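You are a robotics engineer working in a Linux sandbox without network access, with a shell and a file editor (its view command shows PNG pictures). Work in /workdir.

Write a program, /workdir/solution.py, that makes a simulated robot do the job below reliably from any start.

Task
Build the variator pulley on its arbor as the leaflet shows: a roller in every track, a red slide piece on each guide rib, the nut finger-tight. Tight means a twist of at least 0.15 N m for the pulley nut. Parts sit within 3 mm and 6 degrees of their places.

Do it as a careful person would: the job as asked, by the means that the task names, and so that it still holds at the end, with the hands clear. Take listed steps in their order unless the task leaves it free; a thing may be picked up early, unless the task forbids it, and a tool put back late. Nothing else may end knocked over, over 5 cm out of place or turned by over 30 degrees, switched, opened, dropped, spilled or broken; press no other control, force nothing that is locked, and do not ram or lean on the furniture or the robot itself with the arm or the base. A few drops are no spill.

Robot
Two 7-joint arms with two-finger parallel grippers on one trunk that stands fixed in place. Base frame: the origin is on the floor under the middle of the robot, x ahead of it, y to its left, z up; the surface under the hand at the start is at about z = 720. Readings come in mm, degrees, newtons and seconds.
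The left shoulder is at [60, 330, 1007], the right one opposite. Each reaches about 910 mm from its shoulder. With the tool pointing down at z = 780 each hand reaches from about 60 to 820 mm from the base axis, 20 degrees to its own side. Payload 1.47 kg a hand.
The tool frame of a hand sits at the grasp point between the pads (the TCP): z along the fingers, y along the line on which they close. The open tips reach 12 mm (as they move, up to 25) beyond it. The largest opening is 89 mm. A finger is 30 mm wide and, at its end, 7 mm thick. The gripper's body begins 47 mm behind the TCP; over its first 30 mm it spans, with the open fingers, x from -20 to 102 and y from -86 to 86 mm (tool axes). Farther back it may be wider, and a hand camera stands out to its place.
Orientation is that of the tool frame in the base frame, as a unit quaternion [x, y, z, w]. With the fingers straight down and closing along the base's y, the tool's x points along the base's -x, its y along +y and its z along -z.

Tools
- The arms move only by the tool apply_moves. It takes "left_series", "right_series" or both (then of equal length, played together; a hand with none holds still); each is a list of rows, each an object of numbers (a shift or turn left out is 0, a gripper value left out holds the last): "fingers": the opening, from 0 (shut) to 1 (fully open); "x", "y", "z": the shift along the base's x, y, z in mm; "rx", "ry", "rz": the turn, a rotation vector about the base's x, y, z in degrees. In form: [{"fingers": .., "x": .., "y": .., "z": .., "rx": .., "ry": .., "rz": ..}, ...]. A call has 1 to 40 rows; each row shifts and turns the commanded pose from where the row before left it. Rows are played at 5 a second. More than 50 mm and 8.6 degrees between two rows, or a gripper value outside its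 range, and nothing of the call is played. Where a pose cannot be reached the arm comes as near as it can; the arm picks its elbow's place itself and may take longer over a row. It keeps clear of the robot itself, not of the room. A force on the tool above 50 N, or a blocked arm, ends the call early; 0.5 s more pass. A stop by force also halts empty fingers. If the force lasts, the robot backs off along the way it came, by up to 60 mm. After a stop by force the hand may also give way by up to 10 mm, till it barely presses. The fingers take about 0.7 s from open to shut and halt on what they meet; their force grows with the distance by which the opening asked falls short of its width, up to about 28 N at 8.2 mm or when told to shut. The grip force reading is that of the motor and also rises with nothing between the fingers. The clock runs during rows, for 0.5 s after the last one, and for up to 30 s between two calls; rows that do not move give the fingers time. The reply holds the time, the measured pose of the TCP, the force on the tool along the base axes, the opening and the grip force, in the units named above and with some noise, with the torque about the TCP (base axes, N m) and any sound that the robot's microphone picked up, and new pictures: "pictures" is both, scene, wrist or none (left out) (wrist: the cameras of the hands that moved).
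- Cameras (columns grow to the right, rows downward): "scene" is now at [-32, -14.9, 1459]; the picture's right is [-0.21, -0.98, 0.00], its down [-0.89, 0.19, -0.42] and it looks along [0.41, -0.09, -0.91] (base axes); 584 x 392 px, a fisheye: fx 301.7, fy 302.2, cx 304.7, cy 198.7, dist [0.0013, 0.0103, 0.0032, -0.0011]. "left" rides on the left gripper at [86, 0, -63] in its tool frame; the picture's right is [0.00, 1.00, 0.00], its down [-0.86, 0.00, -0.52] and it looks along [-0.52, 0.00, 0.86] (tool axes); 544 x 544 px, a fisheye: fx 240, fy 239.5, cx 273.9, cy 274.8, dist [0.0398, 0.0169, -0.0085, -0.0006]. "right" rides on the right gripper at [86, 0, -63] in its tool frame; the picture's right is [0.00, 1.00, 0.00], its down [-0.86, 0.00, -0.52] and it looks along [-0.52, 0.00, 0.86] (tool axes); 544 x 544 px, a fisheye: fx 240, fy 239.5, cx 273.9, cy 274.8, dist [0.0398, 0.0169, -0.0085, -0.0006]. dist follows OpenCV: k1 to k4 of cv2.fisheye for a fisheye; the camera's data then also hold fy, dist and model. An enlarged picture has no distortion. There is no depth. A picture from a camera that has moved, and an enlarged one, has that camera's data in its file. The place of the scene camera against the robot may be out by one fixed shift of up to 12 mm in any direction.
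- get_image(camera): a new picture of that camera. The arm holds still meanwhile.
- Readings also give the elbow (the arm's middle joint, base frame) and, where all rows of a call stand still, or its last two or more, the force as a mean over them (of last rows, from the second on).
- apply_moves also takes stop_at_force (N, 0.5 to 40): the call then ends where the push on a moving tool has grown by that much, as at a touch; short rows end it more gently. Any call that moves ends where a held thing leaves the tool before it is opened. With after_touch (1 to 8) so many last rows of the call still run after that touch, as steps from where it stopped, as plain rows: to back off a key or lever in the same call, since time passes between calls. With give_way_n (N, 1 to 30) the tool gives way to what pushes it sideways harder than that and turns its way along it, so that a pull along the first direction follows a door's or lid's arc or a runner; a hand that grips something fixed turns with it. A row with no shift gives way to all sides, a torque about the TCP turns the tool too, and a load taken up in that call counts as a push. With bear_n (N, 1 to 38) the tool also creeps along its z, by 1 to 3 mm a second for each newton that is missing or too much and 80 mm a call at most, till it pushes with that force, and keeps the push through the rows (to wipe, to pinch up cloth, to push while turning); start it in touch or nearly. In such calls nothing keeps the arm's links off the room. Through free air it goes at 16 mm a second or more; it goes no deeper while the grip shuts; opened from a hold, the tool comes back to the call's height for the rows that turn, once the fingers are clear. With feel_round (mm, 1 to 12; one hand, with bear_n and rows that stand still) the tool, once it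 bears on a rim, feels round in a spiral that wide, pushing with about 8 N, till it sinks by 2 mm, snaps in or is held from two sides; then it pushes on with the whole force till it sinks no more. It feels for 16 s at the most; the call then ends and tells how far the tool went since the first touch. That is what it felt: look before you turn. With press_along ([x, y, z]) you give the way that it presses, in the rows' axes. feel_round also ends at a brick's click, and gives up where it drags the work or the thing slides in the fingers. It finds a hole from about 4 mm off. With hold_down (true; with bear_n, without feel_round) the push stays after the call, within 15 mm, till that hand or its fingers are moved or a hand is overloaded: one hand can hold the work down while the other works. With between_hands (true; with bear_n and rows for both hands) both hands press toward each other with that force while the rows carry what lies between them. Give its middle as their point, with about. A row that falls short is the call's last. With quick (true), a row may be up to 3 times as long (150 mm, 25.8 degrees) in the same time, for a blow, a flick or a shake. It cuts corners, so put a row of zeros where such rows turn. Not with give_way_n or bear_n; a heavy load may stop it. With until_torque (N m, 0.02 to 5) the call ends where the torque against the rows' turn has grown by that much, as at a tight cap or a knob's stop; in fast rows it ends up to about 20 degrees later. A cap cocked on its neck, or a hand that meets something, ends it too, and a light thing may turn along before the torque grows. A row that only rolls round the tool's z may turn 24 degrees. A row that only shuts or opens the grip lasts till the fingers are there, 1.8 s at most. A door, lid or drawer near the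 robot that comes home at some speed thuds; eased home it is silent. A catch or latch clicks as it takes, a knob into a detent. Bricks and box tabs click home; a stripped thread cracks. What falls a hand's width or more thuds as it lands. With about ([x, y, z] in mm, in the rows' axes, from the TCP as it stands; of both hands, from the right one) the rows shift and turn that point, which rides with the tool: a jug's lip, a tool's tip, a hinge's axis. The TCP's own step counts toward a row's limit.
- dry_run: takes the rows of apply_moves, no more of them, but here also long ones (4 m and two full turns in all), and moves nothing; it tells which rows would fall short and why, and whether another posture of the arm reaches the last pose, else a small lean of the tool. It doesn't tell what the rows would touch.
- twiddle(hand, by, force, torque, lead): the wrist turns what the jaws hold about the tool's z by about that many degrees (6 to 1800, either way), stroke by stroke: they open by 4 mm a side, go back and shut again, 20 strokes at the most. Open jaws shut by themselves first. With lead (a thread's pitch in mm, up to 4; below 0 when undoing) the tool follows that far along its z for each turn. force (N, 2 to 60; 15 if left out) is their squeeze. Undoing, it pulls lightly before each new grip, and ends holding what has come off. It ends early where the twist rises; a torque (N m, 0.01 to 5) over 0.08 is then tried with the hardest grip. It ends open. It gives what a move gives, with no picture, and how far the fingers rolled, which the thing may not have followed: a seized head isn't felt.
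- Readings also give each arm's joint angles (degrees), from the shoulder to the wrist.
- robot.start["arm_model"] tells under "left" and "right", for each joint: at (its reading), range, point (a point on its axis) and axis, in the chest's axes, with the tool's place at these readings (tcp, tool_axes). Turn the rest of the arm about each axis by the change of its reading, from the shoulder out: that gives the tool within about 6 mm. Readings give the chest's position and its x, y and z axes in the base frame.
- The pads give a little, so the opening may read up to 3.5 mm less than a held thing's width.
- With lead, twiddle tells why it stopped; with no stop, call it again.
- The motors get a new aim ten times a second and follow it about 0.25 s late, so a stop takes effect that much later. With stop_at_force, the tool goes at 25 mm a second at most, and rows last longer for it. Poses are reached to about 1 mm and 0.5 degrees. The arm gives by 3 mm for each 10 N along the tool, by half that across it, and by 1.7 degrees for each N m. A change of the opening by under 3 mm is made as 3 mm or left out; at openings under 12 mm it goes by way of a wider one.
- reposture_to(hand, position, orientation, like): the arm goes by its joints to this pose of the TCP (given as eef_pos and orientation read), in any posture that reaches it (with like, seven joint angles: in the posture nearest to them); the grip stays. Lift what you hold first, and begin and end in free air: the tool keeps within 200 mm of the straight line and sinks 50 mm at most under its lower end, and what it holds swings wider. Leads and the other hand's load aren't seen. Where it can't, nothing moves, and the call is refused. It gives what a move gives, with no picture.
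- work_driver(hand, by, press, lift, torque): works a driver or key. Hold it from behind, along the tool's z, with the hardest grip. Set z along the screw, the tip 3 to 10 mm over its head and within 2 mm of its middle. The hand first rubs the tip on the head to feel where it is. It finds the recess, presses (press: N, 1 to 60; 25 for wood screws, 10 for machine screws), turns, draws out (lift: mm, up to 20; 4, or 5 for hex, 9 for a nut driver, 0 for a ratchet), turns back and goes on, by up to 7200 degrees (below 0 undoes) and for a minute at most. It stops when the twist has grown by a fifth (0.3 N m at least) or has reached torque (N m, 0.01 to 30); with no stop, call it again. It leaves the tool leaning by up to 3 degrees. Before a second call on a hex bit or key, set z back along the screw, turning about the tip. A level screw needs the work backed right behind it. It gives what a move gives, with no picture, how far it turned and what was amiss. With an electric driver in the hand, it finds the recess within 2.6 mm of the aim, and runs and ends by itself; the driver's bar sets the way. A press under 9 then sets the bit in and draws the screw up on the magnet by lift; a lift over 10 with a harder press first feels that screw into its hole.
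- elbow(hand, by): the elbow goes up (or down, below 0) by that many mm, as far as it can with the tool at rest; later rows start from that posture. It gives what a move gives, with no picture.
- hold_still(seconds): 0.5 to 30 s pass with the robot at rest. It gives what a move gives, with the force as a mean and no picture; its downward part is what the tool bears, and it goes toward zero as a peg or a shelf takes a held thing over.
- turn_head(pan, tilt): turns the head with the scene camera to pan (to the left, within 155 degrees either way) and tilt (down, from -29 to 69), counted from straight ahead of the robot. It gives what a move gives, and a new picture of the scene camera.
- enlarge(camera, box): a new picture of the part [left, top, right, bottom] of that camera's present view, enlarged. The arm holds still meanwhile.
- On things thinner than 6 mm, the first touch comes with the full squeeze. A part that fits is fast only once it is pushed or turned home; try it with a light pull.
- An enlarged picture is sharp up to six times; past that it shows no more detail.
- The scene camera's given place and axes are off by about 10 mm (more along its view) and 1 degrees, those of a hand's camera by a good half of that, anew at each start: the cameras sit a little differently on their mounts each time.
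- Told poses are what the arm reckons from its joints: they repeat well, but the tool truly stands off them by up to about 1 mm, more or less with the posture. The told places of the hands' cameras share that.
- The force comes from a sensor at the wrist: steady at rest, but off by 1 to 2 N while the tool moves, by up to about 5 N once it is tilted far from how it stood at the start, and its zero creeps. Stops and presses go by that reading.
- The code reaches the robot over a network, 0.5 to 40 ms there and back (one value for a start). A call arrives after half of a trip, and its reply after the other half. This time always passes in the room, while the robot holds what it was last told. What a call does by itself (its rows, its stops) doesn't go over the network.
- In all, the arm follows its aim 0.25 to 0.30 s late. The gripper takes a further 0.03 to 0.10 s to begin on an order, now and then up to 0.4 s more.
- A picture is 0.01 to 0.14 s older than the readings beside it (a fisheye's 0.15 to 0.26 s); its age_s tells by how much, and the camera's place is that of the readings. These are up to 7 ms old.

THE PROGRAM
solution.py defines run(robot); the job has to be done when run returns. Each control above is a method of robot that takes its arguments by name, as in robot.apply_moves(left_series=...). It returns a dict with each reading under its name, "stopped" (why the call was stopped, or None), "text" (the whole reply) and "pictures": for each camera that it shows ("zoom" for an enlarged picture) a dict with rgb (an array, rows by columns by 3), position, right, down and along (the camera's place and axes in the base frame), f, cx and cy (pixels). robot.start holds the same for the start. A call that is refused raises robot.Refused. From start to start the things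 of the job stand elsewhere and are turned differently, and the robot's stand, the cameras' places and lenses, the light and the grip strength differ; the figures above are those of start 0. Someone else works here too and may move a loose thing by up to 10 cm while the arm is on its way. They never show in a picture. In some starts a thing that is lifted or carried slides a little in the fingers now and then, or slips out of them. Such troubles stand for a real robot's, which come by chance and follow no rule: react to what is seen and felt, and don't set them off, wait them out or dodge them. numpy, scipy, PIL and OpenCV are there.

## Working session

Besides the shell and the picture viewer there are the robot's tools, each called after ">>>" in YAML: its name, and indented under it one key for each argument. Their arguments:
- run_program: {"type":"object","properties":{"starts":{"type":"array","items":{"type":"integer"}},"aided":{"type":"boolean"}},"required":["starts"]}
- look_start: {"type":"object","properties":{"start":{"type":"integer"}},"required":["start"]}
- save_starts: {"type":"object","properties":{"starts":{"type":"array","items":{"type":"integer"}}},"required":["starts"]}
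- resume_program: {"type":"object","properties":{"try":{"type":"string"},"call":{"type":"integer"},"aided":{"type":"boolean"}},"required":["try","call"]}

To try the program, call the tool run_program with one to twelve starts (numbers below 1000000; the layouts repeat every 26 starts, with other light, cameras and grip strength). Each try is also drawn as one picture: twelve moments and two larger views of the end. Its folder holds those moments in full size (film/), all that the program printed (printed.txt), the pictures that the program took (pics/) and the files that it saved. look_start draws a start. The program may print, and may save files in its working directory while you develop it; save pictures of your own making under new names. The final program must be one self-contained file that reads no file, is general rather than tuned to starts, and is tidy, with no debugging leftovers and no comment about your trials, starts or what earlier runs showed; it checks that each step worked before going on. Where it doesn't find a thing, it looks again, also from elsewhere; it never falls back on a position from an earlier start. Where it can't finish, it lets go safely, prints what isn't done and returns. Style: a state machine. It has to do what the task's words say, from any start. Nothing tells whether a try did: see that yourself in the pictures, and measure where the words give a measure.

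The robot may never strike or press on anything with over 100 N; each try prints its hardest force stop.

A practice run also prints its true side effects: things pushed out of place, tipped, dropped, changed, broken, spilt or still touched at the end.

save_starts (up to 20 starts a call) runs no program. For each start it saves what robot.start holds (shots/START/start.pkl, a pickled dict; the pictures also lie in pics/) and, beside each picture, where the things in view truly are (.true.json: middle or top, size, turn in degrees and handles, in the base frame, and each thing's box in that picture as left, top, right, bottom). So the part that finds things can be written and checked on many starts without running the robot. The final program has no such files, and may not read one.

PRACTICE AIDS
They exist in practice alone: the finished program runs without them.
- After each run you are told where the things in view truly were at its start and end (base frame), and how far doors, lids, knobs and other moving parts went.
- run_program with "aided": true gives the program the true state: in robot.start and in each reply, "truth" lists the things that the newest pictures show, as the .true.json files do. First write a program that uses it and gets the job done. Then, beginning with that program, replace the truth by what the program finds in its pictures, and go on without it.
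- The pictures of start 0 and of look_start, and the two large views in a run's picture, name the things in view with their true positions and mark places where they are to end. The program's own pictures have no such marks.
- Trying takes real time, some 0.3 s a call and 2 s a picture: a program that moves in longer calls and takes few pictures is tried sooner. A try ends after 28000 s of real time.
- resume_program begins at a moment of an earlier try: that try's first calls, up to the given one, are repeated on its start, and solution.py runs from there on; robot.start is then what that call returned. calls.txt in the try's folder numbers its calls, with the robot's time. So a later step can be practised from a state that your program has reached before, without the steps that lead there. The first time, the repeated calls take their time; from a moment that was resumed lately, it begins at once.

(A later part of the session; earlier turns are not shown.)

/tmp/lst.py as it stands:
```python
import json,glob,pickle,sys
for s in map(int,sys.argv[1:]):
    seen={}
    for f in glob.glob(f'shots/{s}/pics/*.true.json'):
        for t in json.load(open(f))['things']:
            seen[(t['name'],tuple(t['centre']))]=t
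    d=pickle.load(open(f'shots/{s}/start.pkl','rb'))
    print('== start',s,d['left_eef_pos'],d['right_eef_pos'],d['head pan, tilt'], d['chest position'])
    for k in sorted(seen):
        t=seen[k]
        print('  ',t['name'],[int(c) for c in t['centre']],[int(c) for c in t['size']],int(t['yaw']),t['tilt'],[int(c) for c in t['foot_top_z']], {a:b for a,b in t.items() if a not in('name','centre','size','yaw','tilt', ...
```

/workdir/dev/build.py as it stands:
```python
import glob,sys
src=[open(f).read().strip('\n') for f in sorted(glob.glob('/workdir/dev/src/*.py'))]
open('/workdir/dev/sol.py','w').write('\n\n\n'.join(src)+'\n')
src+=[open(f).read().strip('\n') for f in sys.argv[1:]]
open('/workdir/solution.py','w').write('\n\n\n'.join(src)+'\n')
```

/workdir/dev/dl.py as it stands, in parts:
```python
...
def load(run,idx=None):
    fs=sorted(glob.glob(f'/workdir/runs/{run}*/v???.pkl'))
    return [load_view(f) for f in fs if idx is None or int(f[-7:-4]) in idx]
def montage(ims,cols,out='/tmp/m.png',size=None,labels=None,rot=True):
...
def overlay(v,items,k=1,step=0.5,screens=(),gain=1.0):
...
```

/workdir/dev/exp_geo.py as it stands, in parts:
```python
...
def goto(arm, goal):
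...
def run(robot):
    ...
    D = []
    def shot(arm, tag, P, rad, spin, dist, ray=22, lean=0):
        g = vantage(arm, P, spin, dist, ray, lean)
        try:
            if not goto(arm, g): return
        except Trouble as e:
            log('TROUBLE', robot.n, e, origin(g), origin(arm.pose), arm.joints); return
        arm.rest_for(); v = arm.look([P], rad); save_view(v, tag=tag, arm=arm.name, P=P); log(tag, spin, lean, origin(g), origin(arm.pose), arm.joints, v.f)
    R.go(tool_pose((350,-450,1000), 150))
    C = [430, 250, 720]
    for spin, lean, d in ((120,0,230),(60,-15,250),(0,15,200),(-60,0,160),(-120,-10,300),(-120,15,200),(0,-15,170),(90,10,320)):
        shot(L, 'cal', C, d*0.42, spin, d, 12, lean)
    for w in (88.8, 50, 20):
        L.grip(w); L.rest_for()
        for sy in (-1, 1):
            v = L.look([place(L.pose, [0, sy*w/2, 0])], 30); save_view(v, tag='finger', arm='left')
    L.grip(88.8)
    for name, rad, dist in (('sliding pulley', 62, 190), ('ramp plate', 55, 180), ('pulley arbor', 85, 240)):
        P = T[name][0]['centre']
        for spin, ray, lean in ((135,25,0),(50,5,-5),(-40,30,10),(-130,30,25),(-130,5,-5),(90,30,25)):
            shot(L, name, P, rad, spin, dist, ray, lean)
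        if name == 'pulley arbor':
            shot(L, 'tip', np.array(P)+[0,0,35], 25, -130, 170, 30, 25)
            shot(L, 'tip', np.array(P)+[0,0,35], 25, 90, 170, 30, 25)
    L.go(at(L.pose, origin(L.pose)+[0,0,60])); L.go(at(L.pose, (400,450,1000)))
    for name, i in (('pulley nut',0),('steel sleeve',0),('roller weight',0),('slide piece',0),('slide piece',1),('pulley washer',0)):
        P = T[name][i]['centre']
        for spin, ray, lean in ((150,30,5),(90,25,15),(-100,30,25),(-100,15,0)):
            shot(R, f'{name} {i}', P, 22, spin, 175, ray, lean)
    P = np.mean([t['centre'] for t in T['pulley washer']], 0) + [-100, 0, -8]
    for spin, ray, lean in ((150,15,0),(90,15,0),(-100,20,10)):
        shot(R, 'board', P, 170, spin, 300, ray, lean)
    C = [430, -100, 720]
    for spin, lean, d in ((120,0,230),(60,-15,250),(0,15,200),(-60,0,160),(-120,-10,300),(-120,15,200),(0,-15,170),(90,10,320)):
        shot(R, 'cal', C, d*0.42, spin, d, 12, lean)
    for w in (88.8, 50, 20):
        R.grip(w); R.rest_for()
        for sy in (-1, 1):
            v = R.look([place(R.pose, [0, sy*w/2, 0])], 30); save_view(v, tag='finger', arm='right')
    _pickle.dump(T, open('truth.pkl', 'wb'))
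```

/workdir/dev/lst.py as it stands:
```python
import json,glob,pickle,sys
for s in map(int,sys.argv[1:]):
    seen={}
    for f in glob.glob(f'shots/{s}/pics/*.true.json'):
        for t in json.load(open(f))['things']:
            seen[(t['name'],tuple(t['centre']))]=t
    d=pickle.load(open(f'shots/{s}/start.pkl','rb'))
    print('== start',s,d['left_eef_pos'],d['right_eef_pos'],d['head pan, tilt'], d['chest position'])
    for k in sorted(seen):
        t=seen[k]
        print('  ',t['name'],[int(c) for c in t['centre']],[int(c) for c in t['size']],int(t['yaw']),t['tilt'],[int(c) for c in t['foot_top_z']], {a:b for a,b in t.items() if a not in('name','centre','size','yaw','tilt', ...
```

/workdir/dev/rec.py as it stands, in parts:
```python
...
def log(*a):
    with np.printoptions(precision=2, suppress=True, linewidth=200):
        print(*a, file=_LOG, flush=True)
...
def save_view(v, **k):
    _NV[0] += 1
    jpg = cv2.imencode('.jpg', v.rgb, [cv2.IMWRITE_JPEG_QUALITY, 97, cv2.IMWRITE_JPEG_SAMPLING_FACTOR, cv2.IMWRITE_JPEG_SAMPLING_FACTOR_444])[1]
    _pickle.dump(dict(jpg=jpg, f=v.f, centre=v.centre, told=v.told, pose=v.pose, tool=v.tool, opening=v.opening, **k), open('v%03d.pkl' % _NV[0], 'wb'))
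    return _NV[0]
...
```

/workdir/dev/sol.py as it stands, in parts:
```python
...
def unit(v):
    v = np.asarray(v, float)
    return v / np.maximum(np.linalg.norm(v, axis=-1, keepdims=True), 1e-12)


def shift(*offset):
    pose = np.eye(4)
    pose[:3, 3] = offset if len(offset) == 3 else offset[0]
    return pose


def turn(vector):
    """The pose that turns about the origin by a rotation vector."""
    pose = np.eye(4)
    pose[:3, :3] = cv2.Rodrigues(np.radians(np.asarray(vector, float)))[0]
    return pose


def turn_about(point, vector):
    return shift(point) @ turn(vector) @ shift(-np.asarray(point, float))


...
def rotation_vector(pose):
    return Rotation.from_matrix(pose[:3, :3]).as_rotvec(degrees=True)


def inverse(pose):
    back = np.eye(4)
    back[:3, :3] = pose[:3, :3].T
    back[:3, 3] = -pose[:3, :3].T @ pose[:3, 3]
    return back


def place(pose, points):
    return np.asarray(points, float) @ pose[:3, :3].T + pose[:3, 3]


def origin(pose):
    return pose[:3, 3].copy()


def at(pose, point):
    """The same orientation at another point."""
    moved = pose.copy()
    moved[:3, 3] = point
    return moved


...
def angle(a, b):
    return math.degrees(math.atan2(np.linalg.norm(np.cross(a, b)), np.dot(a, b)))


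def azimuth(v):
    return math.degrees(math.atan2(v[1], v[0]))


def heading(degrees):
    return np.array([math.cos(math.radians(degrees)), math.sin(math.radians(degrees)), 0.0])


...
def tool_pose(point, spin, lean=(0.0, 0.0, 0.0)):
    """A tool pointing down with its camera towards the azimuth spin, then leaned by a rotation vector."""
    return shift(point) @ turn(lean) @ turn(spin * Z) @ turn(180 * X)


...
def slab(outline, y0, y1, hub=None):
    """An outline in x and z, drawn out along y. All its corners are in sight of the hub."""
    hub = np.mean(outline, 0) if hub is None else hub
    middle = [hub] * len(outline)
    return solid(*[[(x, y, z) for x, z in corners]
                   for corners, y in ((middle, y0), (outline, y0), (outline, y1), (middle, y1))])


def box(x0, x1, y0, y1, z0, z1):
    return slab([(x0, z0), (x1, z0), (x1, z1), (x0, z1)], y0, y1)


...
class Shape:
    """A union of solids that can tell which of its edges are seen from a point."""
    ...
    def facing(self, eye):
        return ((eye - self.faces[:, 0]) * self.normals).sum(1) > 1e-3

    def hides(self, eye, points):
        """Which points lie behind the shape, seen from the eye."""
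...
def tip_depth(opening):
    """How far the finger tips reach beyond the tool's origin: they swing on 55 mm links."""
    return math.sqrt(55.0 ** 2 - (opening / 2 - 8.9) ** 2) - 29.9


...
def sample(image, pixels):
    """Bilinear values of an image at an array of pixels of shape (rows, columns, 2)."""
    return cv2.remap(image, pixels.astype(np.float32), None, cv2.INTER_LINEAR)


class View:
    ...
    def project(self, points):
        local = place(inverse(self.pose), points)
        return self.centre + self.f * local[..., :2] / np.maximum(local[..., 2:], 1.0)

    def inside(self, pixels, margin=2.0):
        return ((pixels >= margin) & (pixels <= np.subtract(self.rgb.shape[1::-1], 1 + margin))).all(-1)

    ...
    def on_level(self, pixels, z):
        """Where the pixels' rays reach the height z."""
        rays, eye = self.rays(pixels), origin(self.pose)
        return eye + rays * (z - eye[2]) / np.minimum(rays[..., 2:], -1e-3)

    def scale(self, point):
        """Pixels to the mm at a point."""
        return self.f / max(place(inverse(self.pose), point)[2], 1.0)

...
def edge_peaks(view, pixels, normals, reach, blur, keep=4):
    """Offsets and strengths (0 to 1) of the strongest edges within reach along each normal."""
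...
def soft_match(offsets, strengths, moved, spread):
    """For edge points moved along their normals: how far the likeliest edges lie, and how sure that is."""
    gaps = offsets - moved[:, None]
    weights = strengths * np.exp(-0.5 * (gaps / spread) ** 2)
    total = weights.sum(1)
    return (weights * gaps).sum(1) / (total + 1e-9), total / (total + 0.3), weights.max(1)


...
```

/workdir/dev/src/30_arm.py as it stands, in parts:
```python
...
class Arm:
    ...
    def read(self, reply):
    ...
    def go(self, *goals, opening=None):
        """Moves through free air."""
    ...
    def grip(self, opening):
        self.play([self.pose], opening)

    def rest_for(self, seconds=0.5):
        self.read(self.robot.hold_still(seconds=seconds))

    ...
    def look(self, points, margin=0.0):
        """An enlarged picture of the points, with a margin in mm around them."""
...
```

View /tmp/m.png

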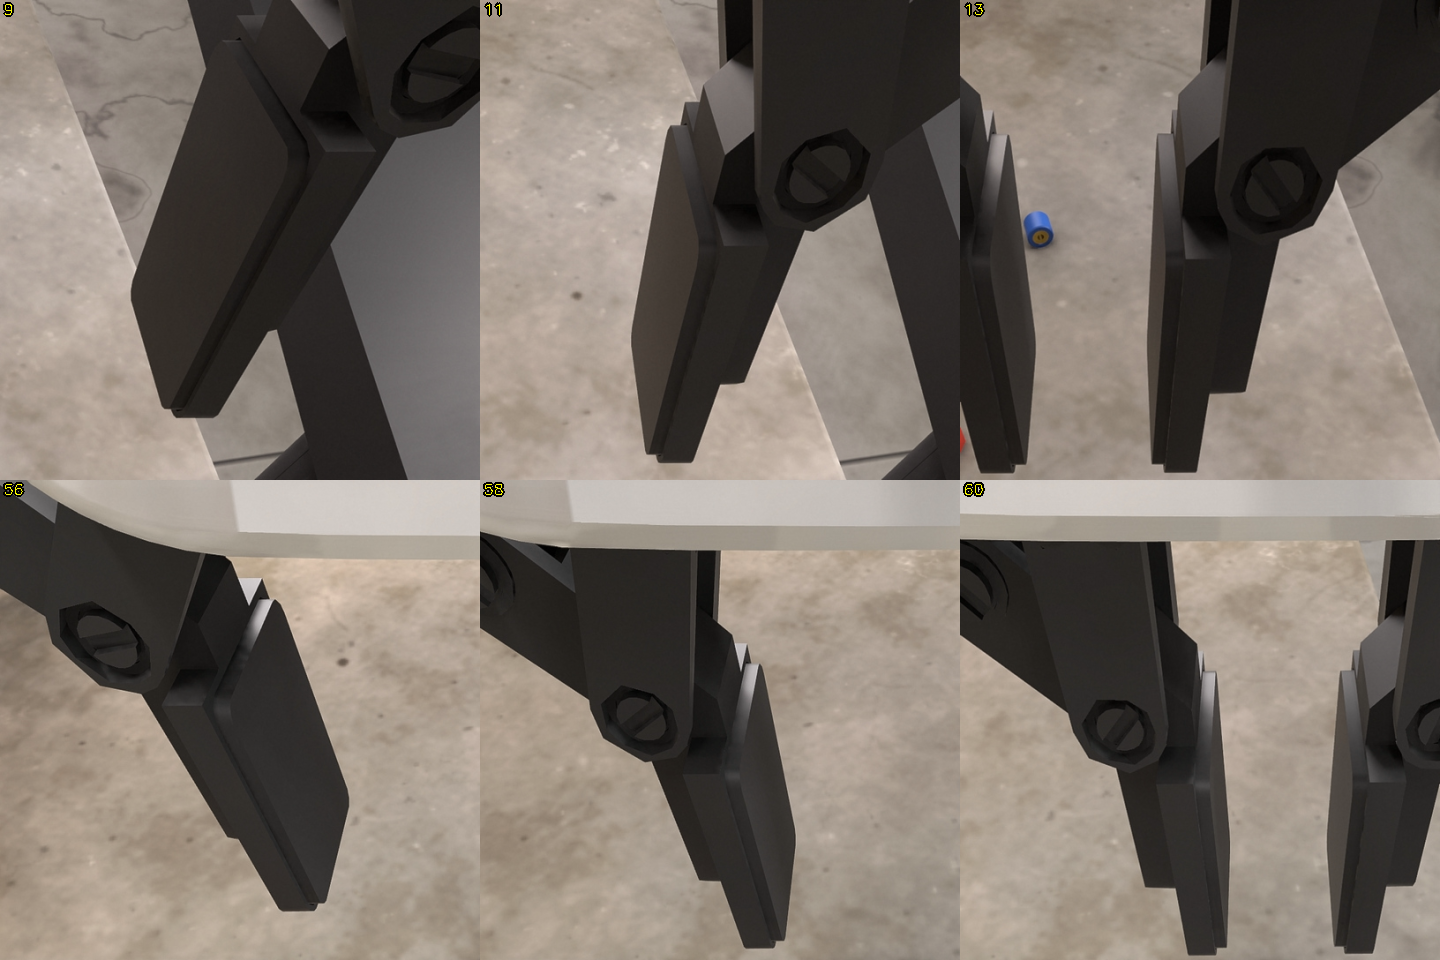

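View /tmp/m2.png

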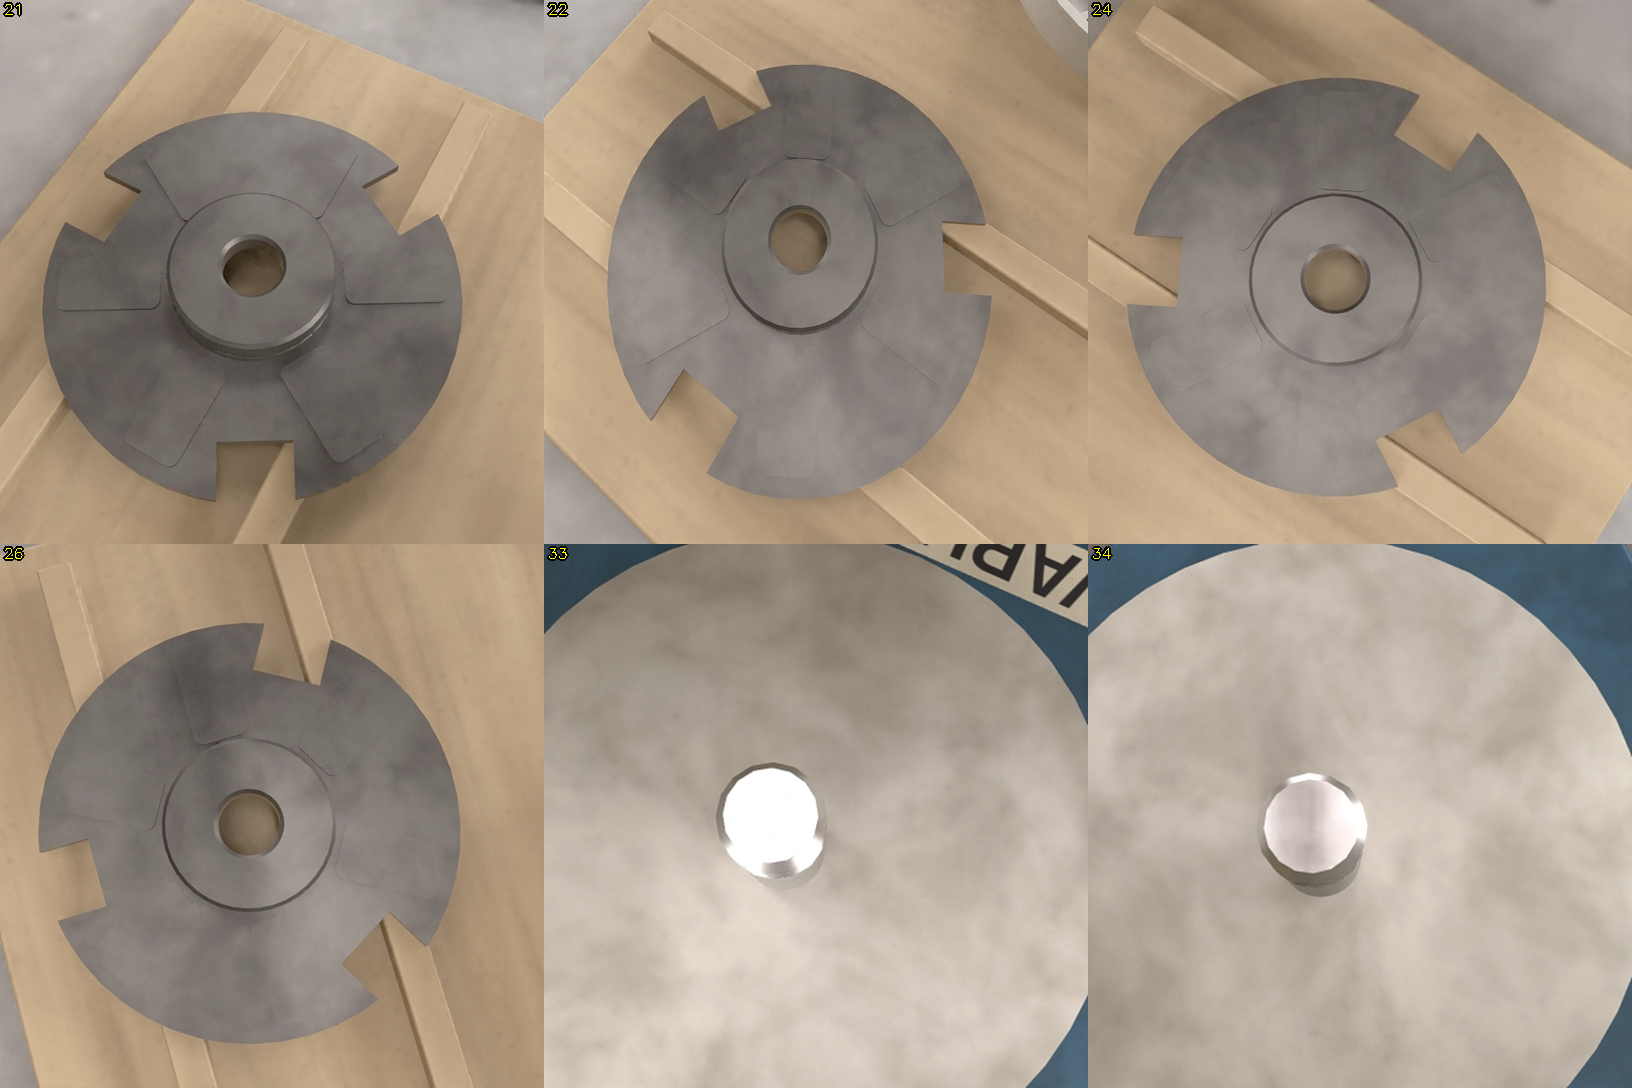

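```bash
cd /workdir && python3 - <<'E'
s=open('dev/exp_geo.py').read()
i=s.index("    R.go(tool_pose((350")
s=s[:i]+'''    R.go(tool_pose((350,-450,1000), 150))
    def cal(A, C):
        for spin, lean, d in ((120,0,230),(60,-15,250),(0,15,200),(-60,0,160),(-120,-10,300),(-120,15,200),(0,-15,170),(90,10,320)):
            shot(A, 'cal', C, d*0.42, spin, d, 12, lean)
        goto(A, tool_pose((C[0]+30,C[1],850), 120))
        for w in (20, 50, 88.8):
            A.grip(w); A.rest_for()
            for sy in (-1, 1):
                v = A.look([place(A.pose, [0, sy*w/2, tip_depth(w)-12])], 26); save_view(v, tag='finger', arm=A.name)
    cal(L, [430, 200, 720])
    for name, rad, dist in (('sliding pulley', 56, 170), ('ramp plate', 50, 170), ('pulley arbor', 70, 220)):
        P = T[name][0]['centre']
        for spin, ray, lean in ((135,20,-25),(70,15,-25),(-70,20,-25),(-130,20,-30),(-130,45,-30),(130,50,-35)):
            shot(L, name, P, rad, spin, dist if ray<40 else 260, ray, lean) if ray<40 or name=='pulley arbor' else None
        if name == 'pulley arbor':
            shot(L, 'tip', np.array(P)+[0,0,22], 32, -130, 170, 35, -30)
            shot(L, 'tip', np.array(P)+[0,0,22], 32, 110, 170, 40, -35)
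        else:
            shot(L, name, P, rad, 130, 260, 35, -35)
        if name == 'sliding pulley':
            for k in range(3):
                Q = np.array(P)+ 40*heading(T[name][0]['yaw']+120*k)+[0,0,5]
                shot(L, 'rib', Q, 20, 130, 170, 20, -25)
    L.go(at(L.pose, origin(L.pose)+[0,0,80])); L.go(at(L.pose, (400,450,1000)))
    for name, i in (('pulley nut',0),('steel sleeve',0),('roller weight',0),('slide piece',0),('slide piece',1),('slide piece',2),('pulley washer',0)):
        P = T[name][min(i,len(T[name])-1)]['centre']
        for spin, ray, lean in ((150,20,-10),(120,30,-25),(-120,25,-25),(-140,30,-35)):
            shot(R, f'{name} {i}', P, 22, spin, 175 if lean>-30 else 210, ray, lean)
    P = np.mean([t['centre'] for t in T['pulley washer']], 0) + [-100, 0, -8]
    for spin, ray, lean in ((150,15,-5),(120,15,-25),(-120,20,-25)):
        shot(R, 'board', P, 150, spin, 300, ray, lean)
    cal(R, [410, -150, 720])
    _pickle.dump(T, open('truth.pkl', 'wb'))
'''
open('dev/exp_geo2.py','w').write(s)
E
python3 dev/build.py dev/rec.py dev/exp_geo2.py; for s in 3 5 7 9 11 13; do python3 dev/lst.py $s | grep -v -E "roller w|bolt|board" | cut -c1-60 | tr '\n' ';' | sed 's/\[[0-9]*, [0-9]*, [0-9][0-9]\?\]//g; s/  */ /g'; echo; done
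```

```text
== start 3 [426.5, 178.8, 1017.0] [418.7, -197.6, 1060.2] [4; pulley arbor [669, 101, 769] -82 0 [720, 8; pulley nut [562, -128, 732] -127 33 [717, 74; pulley washer [785, -51, 737] -84 0 [736, 738; pulley washer [791, -106, 737] -84 0 [736, 73; ramp plate [726, 292, 741] -103 0 [736, 747]; slide piece [552, -81, 725] 24 90 [720, 731]; slide piece [743, -138, 736] 110 0 [728, 744; sliding pulley [562, 286, 748] 90 17 [715,; steel sleeve [671, -147, 743] 83 0 [728, 758;
== start 5 [459.7, -56.5, 999.0] [424.1, -479.3, 1065.1] [-1; oil filler plug [748, -715, 1005] -102 90 [9; pulley arbor [684, -135, 769] -153 0 [720,; pulley nut [646, -448, 731] -81 26 [718, 744; pulley washer [748, -369, 737] -102 0 [736, 7; pulley washer [760, -316, 737] -102 0 [736, 7; ramp plate [808, 65, 741] -107 0 [736, 747] ; slide piece [536, -353, 737] -58 11 [728, 74; slide piece [689, -344, 736] -137 0 [728, 74; sliding pulley [616, 135, 739] -118 15 [70; steel sleeve [489, -379, 730] -103 90 [718, ;
== start 7 [462.4, -21.5, 974.0] [435.8, -469.6, 1005.9] [13; oil filler plug [725, -654, 1005] -103 90 [9; pulley arbor [697, -95, 769] 141 0 [720, 8; pulley nut [662, -379, 734] 85 0 [728, 741] ; pulley washer [731, -309, 737] -103 0 [736, 7; ramp plate [818, 177, 741] -80 0 [736, 747] ; slide piece [524, -281, 738] 72 17 [728, 747; slide piece [555, -352, 737] 7 16 [728, 746]; slide piece [709, -366, 736] 81 0 [728, 744]; sliding pulley [645, 145, 744] 103 5 [724,; steel sleeve [595, -394, 730] 165 90 [716, 7;
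== start 9 [393.0, 244.7, 1049.4] [447.7, -116.1, 978.4] [25; pulley arbor [685, 208, 769] -162 0 [720, ; pulley nut [582, -92, 730] -28 20 [719, 742]; pulley washer [741, -9, 737] -97 0 [736, 738]; pulley washer [748, 45, 737] -97 0 [736, 738]; ramp plate [770, 418, 741] -96 0 [736, 747] ; slide piece [514, 89, 725] -133 90 [720, 731; slide piece [588, 100, 736] 78 0 [728, 744] ; slide piece [679, 57, 736] 53 0 [728, 744] ; sliding pulley [598, 438, 744] 121 6 [723,; steel sleeve [750, -73, 743] 29 0 [728, 758];
== start 11 [409.0, 216.5, 1061.5] [485.8, -252.1, 1016.0] [; oil filler plug [765, -382, 1005] -91 90 [99; pulley arbor [635, 166, 769] 68 0 [720, 81; pulley nut [512, -114, 736] -73 8 [728, 744]; pulley washer [700, -42, 737] -91 0 [736, 738; pulley washer [701, 13, 737] -91 0 [736, 738]; ramp plate [709, 426, 741] -64 0 [736, 747] ; slide piece [631, -84, 736] 122 0 [728, 744]; slide piece [666, 0, 736] 3 0 [728, 744] ; sliding pulley [596, 339, 751] 136 0 [736,; steel sleeve [645, -52, 743] -97 0 [728, 758;
== start 13 [384.0, 258.5, 1078.6] [388.9, -46.3, 1076.3] [9; pulley arbor [682, 347, 769] 88 0 [720, 81; pulley nut [777, 73, 734] 44 0 [728, 741] ; pulley washer [757, 184, 737] -79 0 [736, 738; pulley washer [767, 130, 737] -79 0 [736, 738; ramp plate [656, 527, 741] -79 0 [736, 747] ; slide piece [609, 226, 726] 175 90 [720, 733; slide piece [644, 141, 736] -81 0 [728, 744]; slide piece [698, 43, 736] 5 0 [728, 744] ; sliding pulley [461, 448, 739] 79 15 [707,; steel sleeve [727, 88, 743] -163 0 [728, 758;
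```

```bash
cd /workdir && python3 - <<'E'
s=open('dev/exp_geo2.py').read()
s=s.replace("save_view(v, tag=tag, arm=arm.name, P=P)","save_view(v, tag=tag, arm=arm.name, P=P, truth=robot.truth)")
open('dev/exp_geo2.py','w').write(s)
E
python3 dev/build.py dev/rec.py dev/exp_geo2.py
```

```text
(no output)
```

>>> run_program:
  starts: [11,37]
  aided: true

```text
start 11: the program ran to its end; ended at 444 s after 246 calls; force stops 0; side effects: none; picture: runs/014_start11/film.png
truly, at the start (base frame, mm): pulley arbor middle [635.0, 166.0, 769.0], turned 68.0 degrees; pulley washer middle [701.0, 13.0, 737.0], turned -91.0 degrees; pulley washer middle [700.0, -42.0, 737.0], turned -91.0 degrees; steel sleeve middle [645.0, -52.0, 743.0], turned -97.0 degrees; sliding pulley middle [596.0, 339.0, 751.0], turned 136.0 degrees; roller weight middle [532.0, 39.0, 736.0], turned -52.0 degrees; roller weight middle [580.0, -117.0, 736.0], turned -132.0 degrees; roller weight middle [697.0, -98.0, 736.0], turned -125.0 degrees; roller weight middle [663.0, 45.0, 736.0], turned -55.0 degrees; roller weight middle [601.0, 13.0, 736.0], turned 144.0 degrees; roller weight middle [450.0, -116.0, 726.0], turned -40.0 degrees; slide piece middle [666.0, 0.0, 736.0], turned 3.0 degrees; slide piece middle [631.0, -84.0, 736.0], turned 122.0 degrees; ramp plate middle [709.0, 426.0, 741.0], turned -64.0 degrees; pulley nut middle [512.0, -114.0, 736.0], turned -73.0 degrees; oil filler plug middle [765.0, -382.0, 1005.0], turned -91.0 degrees
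truly, at the end (base frame, mm): pulley arbor middle [635.0, 166.0, 769.0], turned 68.0 degrees; pulley washer middle [701.0, 13.0, 737.0], turned -91.0 degrees; pulley washer middle [700.0, -42.0, 737.0], turned -91.0 degrees; steel sleeve middle [645.0, -52.0, 743.0], turned -97.0 degrees; sliding pulley middle [596.0, 339.0, 751.0], turned 136.0 degrees; roller weight middle [532.0, 39.0, 736.0], turned -52.0 degrees; roller weight middle [580.0, -117.0, 736.0], turned -132.0 degrees; roller weight middle [697.0, -98.0, 736.0], turned -125.0 degrees; roller weight middle [663.0, 45.0, 736.0], turned -55.0 degrees; roller weight middle [601.0, 13.0, 736.0], turned 144.0 degrees; roller weight middle [450.0, -116.0, 726.0], turned -40.0 degrees; slide piece middle [738.0, -12.0, 728.0], turned -110.0 degrees; slide piece middle [666.0, 0.0, 736.0], turned 3.0 degrees; slide piece middle [631.0, -84.0, 736.0], turned 122.0 degrees; ramp plate middle [709.0, 426.0, 741.0], turned -64.0 degrees; pulley nut middle [512.0, -114.0, 736.0], turned -73.0 degrees

start 37: the program ran to its end; ended at 418 s after 239 calls; force stops 0; side effects: none; picture: runs/014_start37/film.png
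truly, at the start (base frame, mm): pulley arbor middle [635.0, 166.0, 769.0], turned 68.0 degrees; pulley washer middle [701.0, 13.0, 737.0], turned -91.0 degrees; pulley washer middle [700.0, -42.0, 737.0], turned -91.0 degrees; steel sleeve middle [645.0, -52.0, 743.0], turned -97.0 degrees; sliding pulley middle [596.0, 339.0, 751.0], turned 136.0 degrees; roller weight middle [532.0, 39.0, 736.0], turned -52.0 degrees; roller weight middle [580.0, -117.0, 736.0], turned -132.0 degrees; roller weight middle [697.0, -98.0, 736.0], turned -125.0 degrees; roller weight middle [663.0, 45.0, 736.0], turned -55.0 degrees; roller weight middle [601.0, 13.0, 736.0], turned 144.0 degrees; roller weight middle [450.0, -116.0, 726.0], turned -40.0 degrees; slide piece middle [738.0, -12.0, 728.0], turned -110.0 degrees; slide piece middle [666.0, 0.0, 736.0], turned 3.0 degrees; slide piece middle [631.0, -84.0, 736.0], turned 122.0 degrees; ramp plate middle [709.0, 426.0, 741.0], turned -64.0 degrees; pulley nut middle [512.0, -114.0, 736.0], turned -73.0 degrees
truly, at the end (base frame, mm): pulley arbor middle [635.0, 166.0, 769.0], turned 68.0 degrees; pulley washer middle [701.0, 13.0, 737.0], turned -91.0 degrees; pulley washer middle [700.0, -42.0, 737.0], turned -91.0 degrees; steel sleeve middle [645.0, -52.0, 743.0], turned -97.0 degrees; sliding pulley middle [596.0, 339.0, 751.0], turned 136.0 degrees; roller weight middle [532.0, 39.0, 736.0], turned -52.0 degrees; roller weight middle [580.0, -117.0, 736.0], turned -132.0 degrees; roller weight middle [697.0, -98.0, 736.0], turned -125.0 degrees; roller weight middle [663.0, 45.0, 736.0], turned -55.0 degrees; roller weight middle [601.0, 13.0, 736.0], turned 144.0 degrees; roller weight middle [450.0, -116.0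, 726.0], turned -40.0 degrees; slide piece middle [738.0, -12.0, 728.0], turned -110.0 degrees; slide piece middle [666.0, 0.0, 736.0], turned 3.0 degrees; slide piece middle [631.0, -84.0, 736.0], turned 122.0 degrees; ramp plate middle [709.0, 426.0, 741.0], turned -64.0 degrees; pulley nut middle [512.0, -114.0, 736.0], turned -73.0 degrees
```

```bash
cd /workdir && awk '$2>95 && $2<135' runs/012_start11/moves.txt | grep -v -E "hold_still|enlarge" | cut -c1-190 | sed "s/'rows'//;s/'sum'//" | head -20; python3 - <<'E'
import sys; sys.path.insert(0,'/workdir/dev')
from dl import *
V=load('014_start11')
print([(v.n,v.tag[-6:]) for v in V if v.tag not in('cal','finger')])
W=[v for v in V if v.tag in('pulley arbor','tip')]
montage([v.rgb for v in W],4,labels=[v.n for v in W],size=450)
E
```

```text
69 99.4 apply_moves left {: 16, : [47.9, 38.1, 29.9, 18.8, 2.4, -89.0], 'f': []} -> [746.6, 471.1, 863.7] [0.2, 0.3, 0.0] [-0.05, 0.03, 0.0] 88.8 0.0 [-33.2, 58.8, 45.4, 57.9, -43
72 107.8 apply_moves left {: 34, : [-38.4, -81.8, -36.2, 15.0, -51.3, 212.4], 'f': []} -> [709.2, 390.9, 827.8] [0.3, 1.1, 0.5] [-0.18, 0.05, 0.0] 88.8 0.1 [-2.7, 45.6, 7.3, 76.0,
75 111.9 apply_moves left {: 12, : [-84.9, -213.3, 96.7, -25.0, -9.7, 43.6], 'f': []} -> [623.8, 177.3, 924.5] [-0.1, 0.2, -0.2] [-0.04, 0.0, 0.0] 88.8 0.0 [3.5, 24.6, 14.1, 92.1,
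78 116.5 apply_moves left {: 14, : [-21.0, -48.9, 26.6, -6.2, 0.4, -84.9], 'f': []} -> [603.9, 127.7, 951.2] [-0.3, 0.4, -0.1] [-0.05, -0.04, 0.0] 88.8 0.0 [-5.4, 26.6, 30.4, 87.7
81 121.1 apply_moves left {: 15, : [38.0, 32.6, -32.5, 0.9, -18.9, -89.0], 'f': []} -> [641.5, 160.7, 918.2] [0.4, 0.0, -0.2] [0.0, 0.06, 0.0] 88.8 0.1 [-23.4, 29.7, 46.3, 98.0, -
84 123.0 apply_moves left {: 1, : [0.0, 0.0, 0.0, 0.0, 0.0, 0.0], 'f': []} -> [641.5, 160.6, 918.4] [0.5, 0.1, -0.3] [-0.03, 0.06, -0.01] 88.8 0.1 [-23.4, 29.7, 46.2, 97.9, -22.2,
85 124.5 apply_moves left {: 5, : [-168.8, 62.8, 47.5, 0.0, 0.0, 0.0], 'f': []} -> [471.9, 223.7, 965.8] [0.4, 0.0, -0.2] [0.01, 0.08, -0.02] 88.8 0.1 [-38.8, -21.9, 47.2, 134.0, 
86 126.8 reposture_to left {'hand': 'left', 'position': [484.2526622652626, 291.7282936503049, 965.2343250703575], 'orientation': [-0.4225674199179303, 0.9063314923821415, -3.510653801017233
87 128.7 apply_moves left {: 6, : [170.4, -102.7, -50.1, -19.1, 16.1, 0.3], 'f': []} -> [654.3, 188.9, 914.9] [-0.8, 0.4, -0.3] [-0.06, -0.09, 0.04] 88.8 0.1 [2.5, 43.7, 5.0, 63.2
90 131.5 apply_moves left {: 6, : [12.2, 14.5, 35.5, 23.0, -19.3, 0.0], 'f': []} -> [667.3, 203.3, 951.6] [0.4, 0.2, 0.0] [-0.04, 0.04, 0.0] 88.8 0.2 [15.0, 28.6, -2.3, 81.4, -3.5
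[(15, 'pulley'), (16, 'pulley'), (17, 'pulley'), (18, 'pulley'), (19, 'pulley'), (20, 'rib'), (21, 'rib'), (22, 'rib'), (23, ' plate'), (24, ' plate'), (25, ' plate'), (26, ' plate'), (27, ' arbor'), (28, ' arbor'), (29, ' arbor'), (30, ' arbor'), (31, ' arbor'), (32, ' arbor'), (33, 'tip'), (34, 'tip'), (35, ' nut 0'), (36, ' nut 0'), (37, ' nut 0'), (38, ' nut 0'), (39, 'eeve 0'), (40, 'eeve 0'), (41, 'eeve 0'), (42, 'eeve 0'), (43, 'ight 0'), (44, 'ight 0'), (45, 'ight 0'), (46, 'ight 0'), (47, 'iece 0'), (48, 'iece 0'), (49, 'iece 0'), (50, 'iece 0'), (51, 'iece 1'), (52, 'iece 1'), (53, 'iece 1'), (54, 'iece 1'), (55, 'iece 2'), (56, 'iece 2'), (57, 'iece 2'), (58, 'iece 2'), (59, 'sher 0'), (60, 'sher 0'), (61, 'sher 0'), (62, 'board'), (63, 'board'), (64, 'board')]
```

View /tmp/m.png

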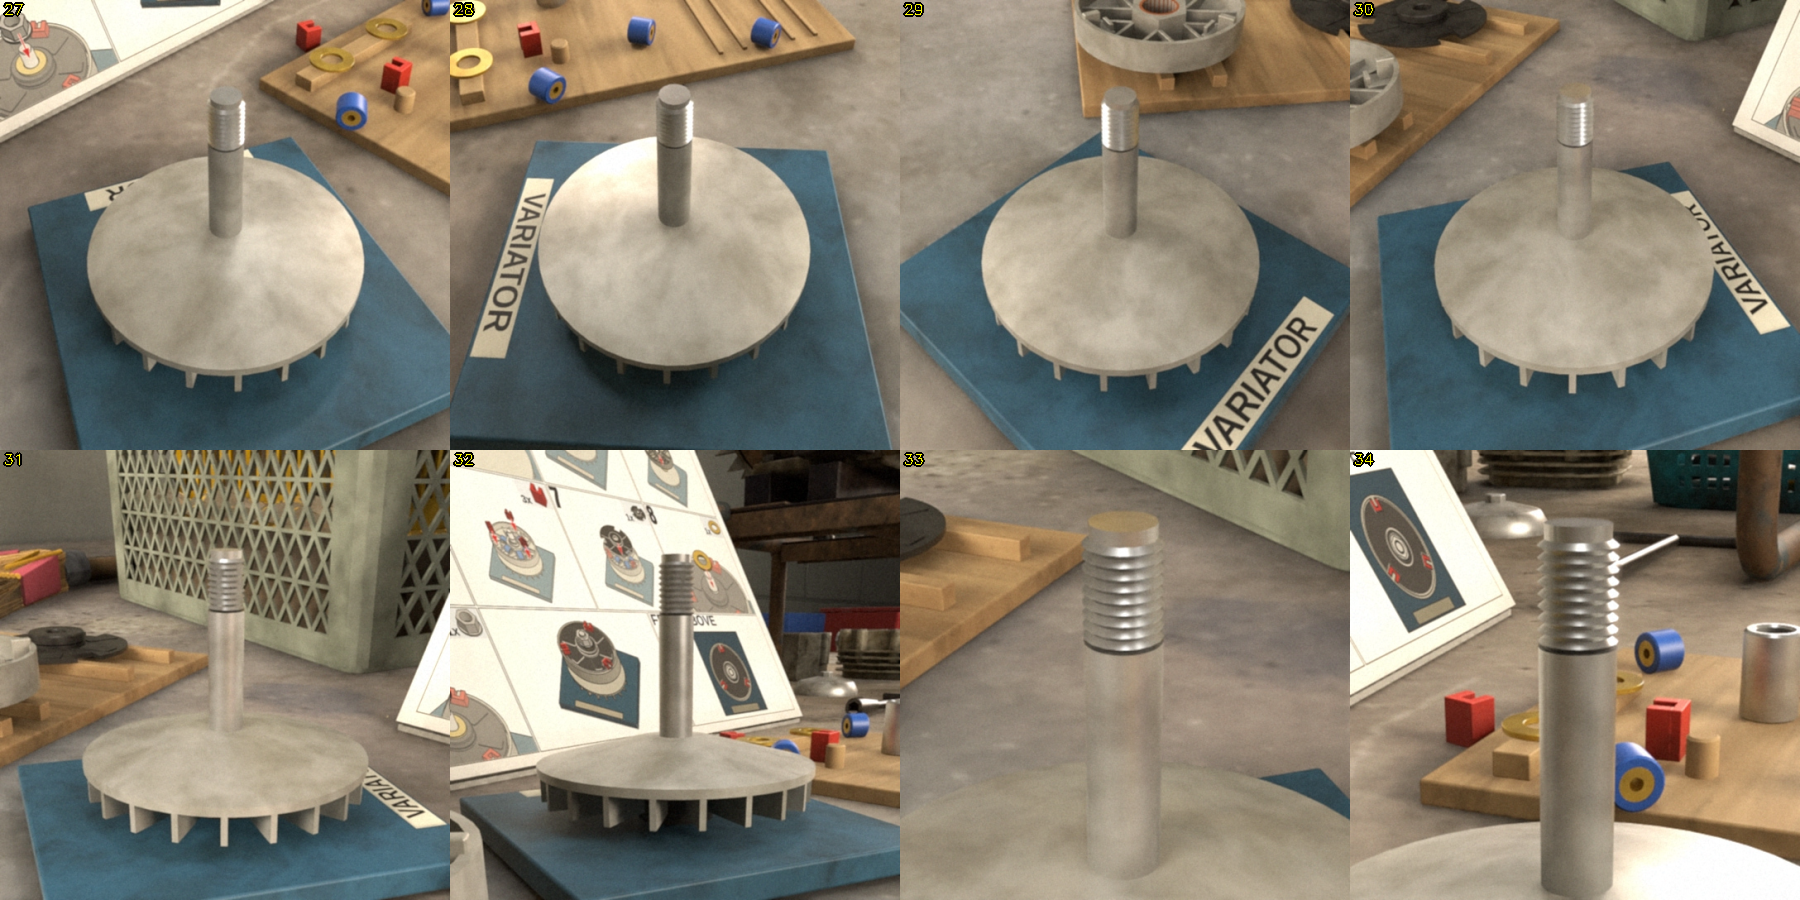

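```bash
cd /workdir && cat > dev/tcal.py <<'E'
"""table-plane hand-eye (dev check only)"""
from dl import *
def merr(x): return shift(x[:3])@turn(x[3:6])
def plan(v,C,z,n=360,s=0.5):
    g=(np.arange(n)-n/2)*s
    u=v.project(np.stack([*np.meshgrid(C[0]+g,C[1]+g),np.full((n,n),z)],-1)).astype(np.float32)
    im=np.log(cv2.cvtColor(v.rgb,cv2.COLOR_RGB2GRAY).astype(np.float32)+5)
    o=cv2.remap(im,u,None,cv2.INTER_LINEAR,borderValue=np.nan)
    o=cv2.GaussianBlur(o,(0,0),1.5)-cv2.GaussianBlur(o,(0,0),6)
    return np.nan_to_num(o),np.isfinite(o),u
def match(a,b,sr,h=24):
    out=[];n=len(a[0])
    for y in range(h+sr,n-h-sr,30):
        for x in range(h+sr,n-h-sr,30):
            w=np.s_[y-h:y+h,x-h:x+h]
            if not(a[1][w].all() and b[1][w].all()) or np.abs(a[0][w]).max()>0.45: continue
            r=cv2.matchTemplate(b[0][y-h-sr:y+h+sr,x-h-sr:x+h+sr],a[0][w],cv2.TM_CCOEFF_NORMED)
            j,i=np.unravel_index(r.argmax(),r.shape)
            if r[j,i]<0.6 or min(i,j)<1 or max(i,j)>=2*sr: continue
            dx=0.5*(r[j,i-1]-r[j,i+1])/(r[j,i-1]-2*r[j,i]+r[j,i+1]); dy=0.5*(r[j-1,i]-r[j+1,i])/(r[j-1,i]-2*r[j,i]+r[j+1,i])
            out.append([*a[2][y,x],*sample(b[2],np.array([[[x+i-sr+dx,y+j-sr+dy]]]))[0,0]])
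    return np.array(out,float).reshape(-1,4)
def calib(V):
    x=np.zeros(7);C=V[0].P
    def setm(x):
        for v in V: v.pose=v.told@merr(x)
    for sr in (36,10,6):
        setm(x);O=[plan(v,C,720+x[6]) for v in V]
        M={(i,j):match(O[i],O[j],sr) for i in range(len(V)) for j in range(i+1,len(V))}
        M={k:m for k,m in M.items() if len(m)>3}
        def res(x):
            setm(x); return np.concatenate([(V[i].on_level(m[:,:2],720+x[6])-V[j].on_level(m[:,2:],720+x[6]))[:,:2].ravel() for (i,j),m in M.items()]+[[x[6]*3]])
        r=least_squares(res,x,loss='soft_l1',f_scale=0.2 if sr<20 else 2,max_nfev=30); x=r.x
    return x,len(r.fun)//2,np.median(np.abs(r.fun))
if __name__=='__main__':
    out={}
    for run in ('013_start24','014_start11','014_start37'):
        V=load(run)
        for a in ('left','right'):
            r=calib([v for v in V if v.tag=='cal' and v.arm==a]); print(run,a,*r); out[run,a]=r[0]
    pickle.dump(out,open('/workdir/dev/tcal.pkl','wb'))
E
cd dev && time python3 tcal.py
cat > pfit.py <<'E'
"""parametric edge fit (dev): sizes + poses + optional per-view shifts"""
from dl import *
def samples(sh,pose,v,step,screens=()):
    eye=place(inverse(pose),origin(v.pose))
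    front=sh.facing(eye)[sh.sides]
    ids=np.nonzero((front[:,0]!=front[:,1])|(sh.sharp&front[:,0]))[0]
    L=np.linalg.norm(sh.ends[ids,1]-sh.ends[ids,0],axis=1);tot=np.cumsum(L);m=np.arange(step/2,tot[-1],step);w=np.searchsorted(tot,m)
    t=1-(tot[w]-m)/L[w];e=ids[w]
    P=pts(sh,e,t);W=place(pose,P);px=v.project(W)
    ok=~sh.hides(eye,P)&v.inside(px,4)
    for s,p in screens: ok&=~s.hides(place(inverse(p),origin(v.pose)),place(inverse(p),W))
    al=v.project(W+0.1*unit(sh.ends[e,1]-sh.ends[e,0])@pose[:3,:3].T)-px
    ok&=np.linalg.norm(al,axis=1)>0.025*v.scale(origin(pose))
    return e[ok],t[ok],px[ok],unit(al[ok,::-1]*[1,-1])
def pts(sh,e,t): return sh.ends[e,0]*(1-t[:,None])+sh.ends[e,1]*t[:,None]
def pfit(make,par,groups,reaches=(2,1.5,1,0.7,0.5,0.4,0.3),fixed=(),step=1.0,loose=(5,5,5,2,2,10),vs=0.3,verbose=True,sd=3):
    """groups: list of [pose, views]; views' poses are shifted in place"""
    keys=[k for k in par if k not in fixed];par=dict(par);p0=dict(par)
    views=[v for g in groups for v in g[1]];g0=[g[0].copy() for g in groups]
    for v in views: v.p0=getattr(v,'p0',origin(v.pose))
    K=len(keys);N=K+6*len(groups)+3*len(views)
    for reach in reaches:
        sh=make(**par);shs=[make(**{**par,k:par[k]+0.01}) for k in keys]
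        A=[];D=[];iv=0
        for ig,(pose,vv) in enumerate(groups):
            for v in vv:
                e,t,px,n=samples(sh,pose,v,step);sc=v.scale(origin(pose));W=place(pose,pts(sh,e,t))
                off,st=edge_peaks(v,px,n,max(1.25*reach*sc,2.5),1.3)
                depth=(W-origin(v.pose))@v.pose[:3,2]
                slope=np.c_[v.f*n,-((px-v.centre)*n).sum(1)]@v.pose[:3,:3].T/depth[:,None]
                J=np.zeros((len(e),N))
                for k,s2 in enumerate(shs): J[:,k]=((place(pose,pts(s2,e,t))-W)*slope).sum(1)/0.01
                J[:,K+6*ig:K+6*ig+6]=np.c_[slope,np.radians(np.cross(W-origin(pose),slope))]
                c=K+6*len(groups)+3*iv;J[:,c:c+3]=-slope;iv+=1
                D.append((J,off,st,max(reach/2*sc,1.0)))
        prior=np.r_[[sd]*K,np.tile(loose,len(groups)),[vs]*(3*len(views))]
        cur=np.r_[[par[k]-p0[k] for k in keys],np.concatenate([np.r_[origin(g[0])-origin(a),rotation_vector(g[0]@inverse(a))] for g,a in zip(groups,g0)]),np.concatenate([origin(v.pose)-v.p0 for v in views])]
        x=np.zeros(N)
        for it in range(8):
            H=np.diag(1/prior**2);b=-(cur+x)/prior**2;F=[]
            for J,off,st,sp in D:
                gap,sure,best=soft_match(off,st,J@x,sp);w=J*(sure/(2*sp)**2)[:,None];H+=w.T@J;b+=w.T@gap;F.append(best)
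            x+=np.linalg.solve(H,b)
        for k,d in zip(keys,x): par[k]+=d
        for ig,g in enumerate(groups): d=x[K+6*ig:][:6]; g[0]=shift(d[:3])@turn_about(origin(g[0]),d[3:])@g[0]
        for iv,v in enumerate(views): v.pose=shift(x[K+6*len(groups)+3*iv:][:3])@v.pose
    s=np.sqrt(np.diag(np.linalg.inv(H)))
    if verbose:
        print(' '.join(f'{k}={par[k]:.2f}({e:.2f})' for k,e in zip(keys,s)),'score %.2f'%np.concatenate(F).mean(),'vshift',np.std([origin(v.pose)-v.p0 for v in views],0))
        for g in groups: print('  ',origin(g[0]),'tilt %.2f yaw %.1f'%(angle(g[0][:3,2],Z),azimuth(g[0][:3,0])))
    return par
TC=pickle.load(open('/workdir/dev/tcal.pkl','rb'))
def loadc(run,tags):
    V=[v for v in load(run) if v.tag in tags]
    for v in V: x=TC[run,v.arm]; v.pose=v.told@shift(x[:3])@turn(x[3:6])
    return V
E
```

```text
013_start24 left [-5.64  1.51  6.44  0.09 -0.11  1.25  0.56] 1756 0.5921557087928591
013_start24 right [  1.32   0.7  -13.98   0.4   -0.59   0.88  -0.02] 2069 0.167577250763145
014_start11 left [-1.02  1.31 -8.12 -0.27  0.15  0.05  0.25] 2128 0.11237860574107117
014_start11 right [-2.1   4.63 -6.22  0.4  -0.03 -0.45 -0.21] 2007 0.10078836208657549
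014_start37 left [ 1.72 -1.99 -4.01 -0.47 -0.47 -0.29 -0.25] 2045 0.09296344347521313
014_start37 right [-5.79  1.33  4.06  0.4  -0.24 -0.14 -0.12] 1743 0.156964452247621
real	0m11.334s
user	0m13.642s
sys	0m0.260s
```

```bash
cd /workdir/dev && python3 - <<'E'
s=open('pfit.py').read()
s=s.replace("""        for ig,(pose,vv) in enumerate(groups):
            for v in vv:
""","""        for ig,(gp,vv) in enumerate(groups):
            for v in vv:
                pose=gp@getattr(v,'sub',np.eye(4))
""").replace("np.radians(np.cross(W-origin(pose),slope))","np.radians(np.cross(W-origin(gp),slope))")
open('pfit.py','w').write(s)
E
cat > m_finger.py <<'E'
from pfit import *
import copy
def make(a,b,c,d,e,g,k,h,i,j,j2):
    rib=place(turn(90*Z),slab([(g-1,-i),(j,-i),(j2,-36),(g-1,-36)],-h,h))
    return Shape(box(-a,a,0,d,-c,-b),box(-e,e,d,g,-k,0),rib)
par=dict(a=14.5,b=1.5,c=37.5,d=2,e=15.5,g=6.5,k=39,h=7,i=6,j=11,j2=13)
def sub(w,side): return turn((0 if side>0 else 180)*Z)@shift(0,w/2,tip_depth(w))
def views(run,arm):
    V=[v for v in loadc(run,['finger']) if v.arm==arm]
    for k,v in enumerate(V):
        v.pose=inverse(v.tool)@v.pose; v.sub=sub(v.opening,(-1,1)[k%2])
    return V
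if __name__=='__main__':
    V=views('014_start11','left')
    sh=make(**par)
    montage([overlay(v,[(sh,v.sub)],gain=1.8) for v in V[1::2]],3)
E
python3 m_finger.py
```

```text
(no output)
```

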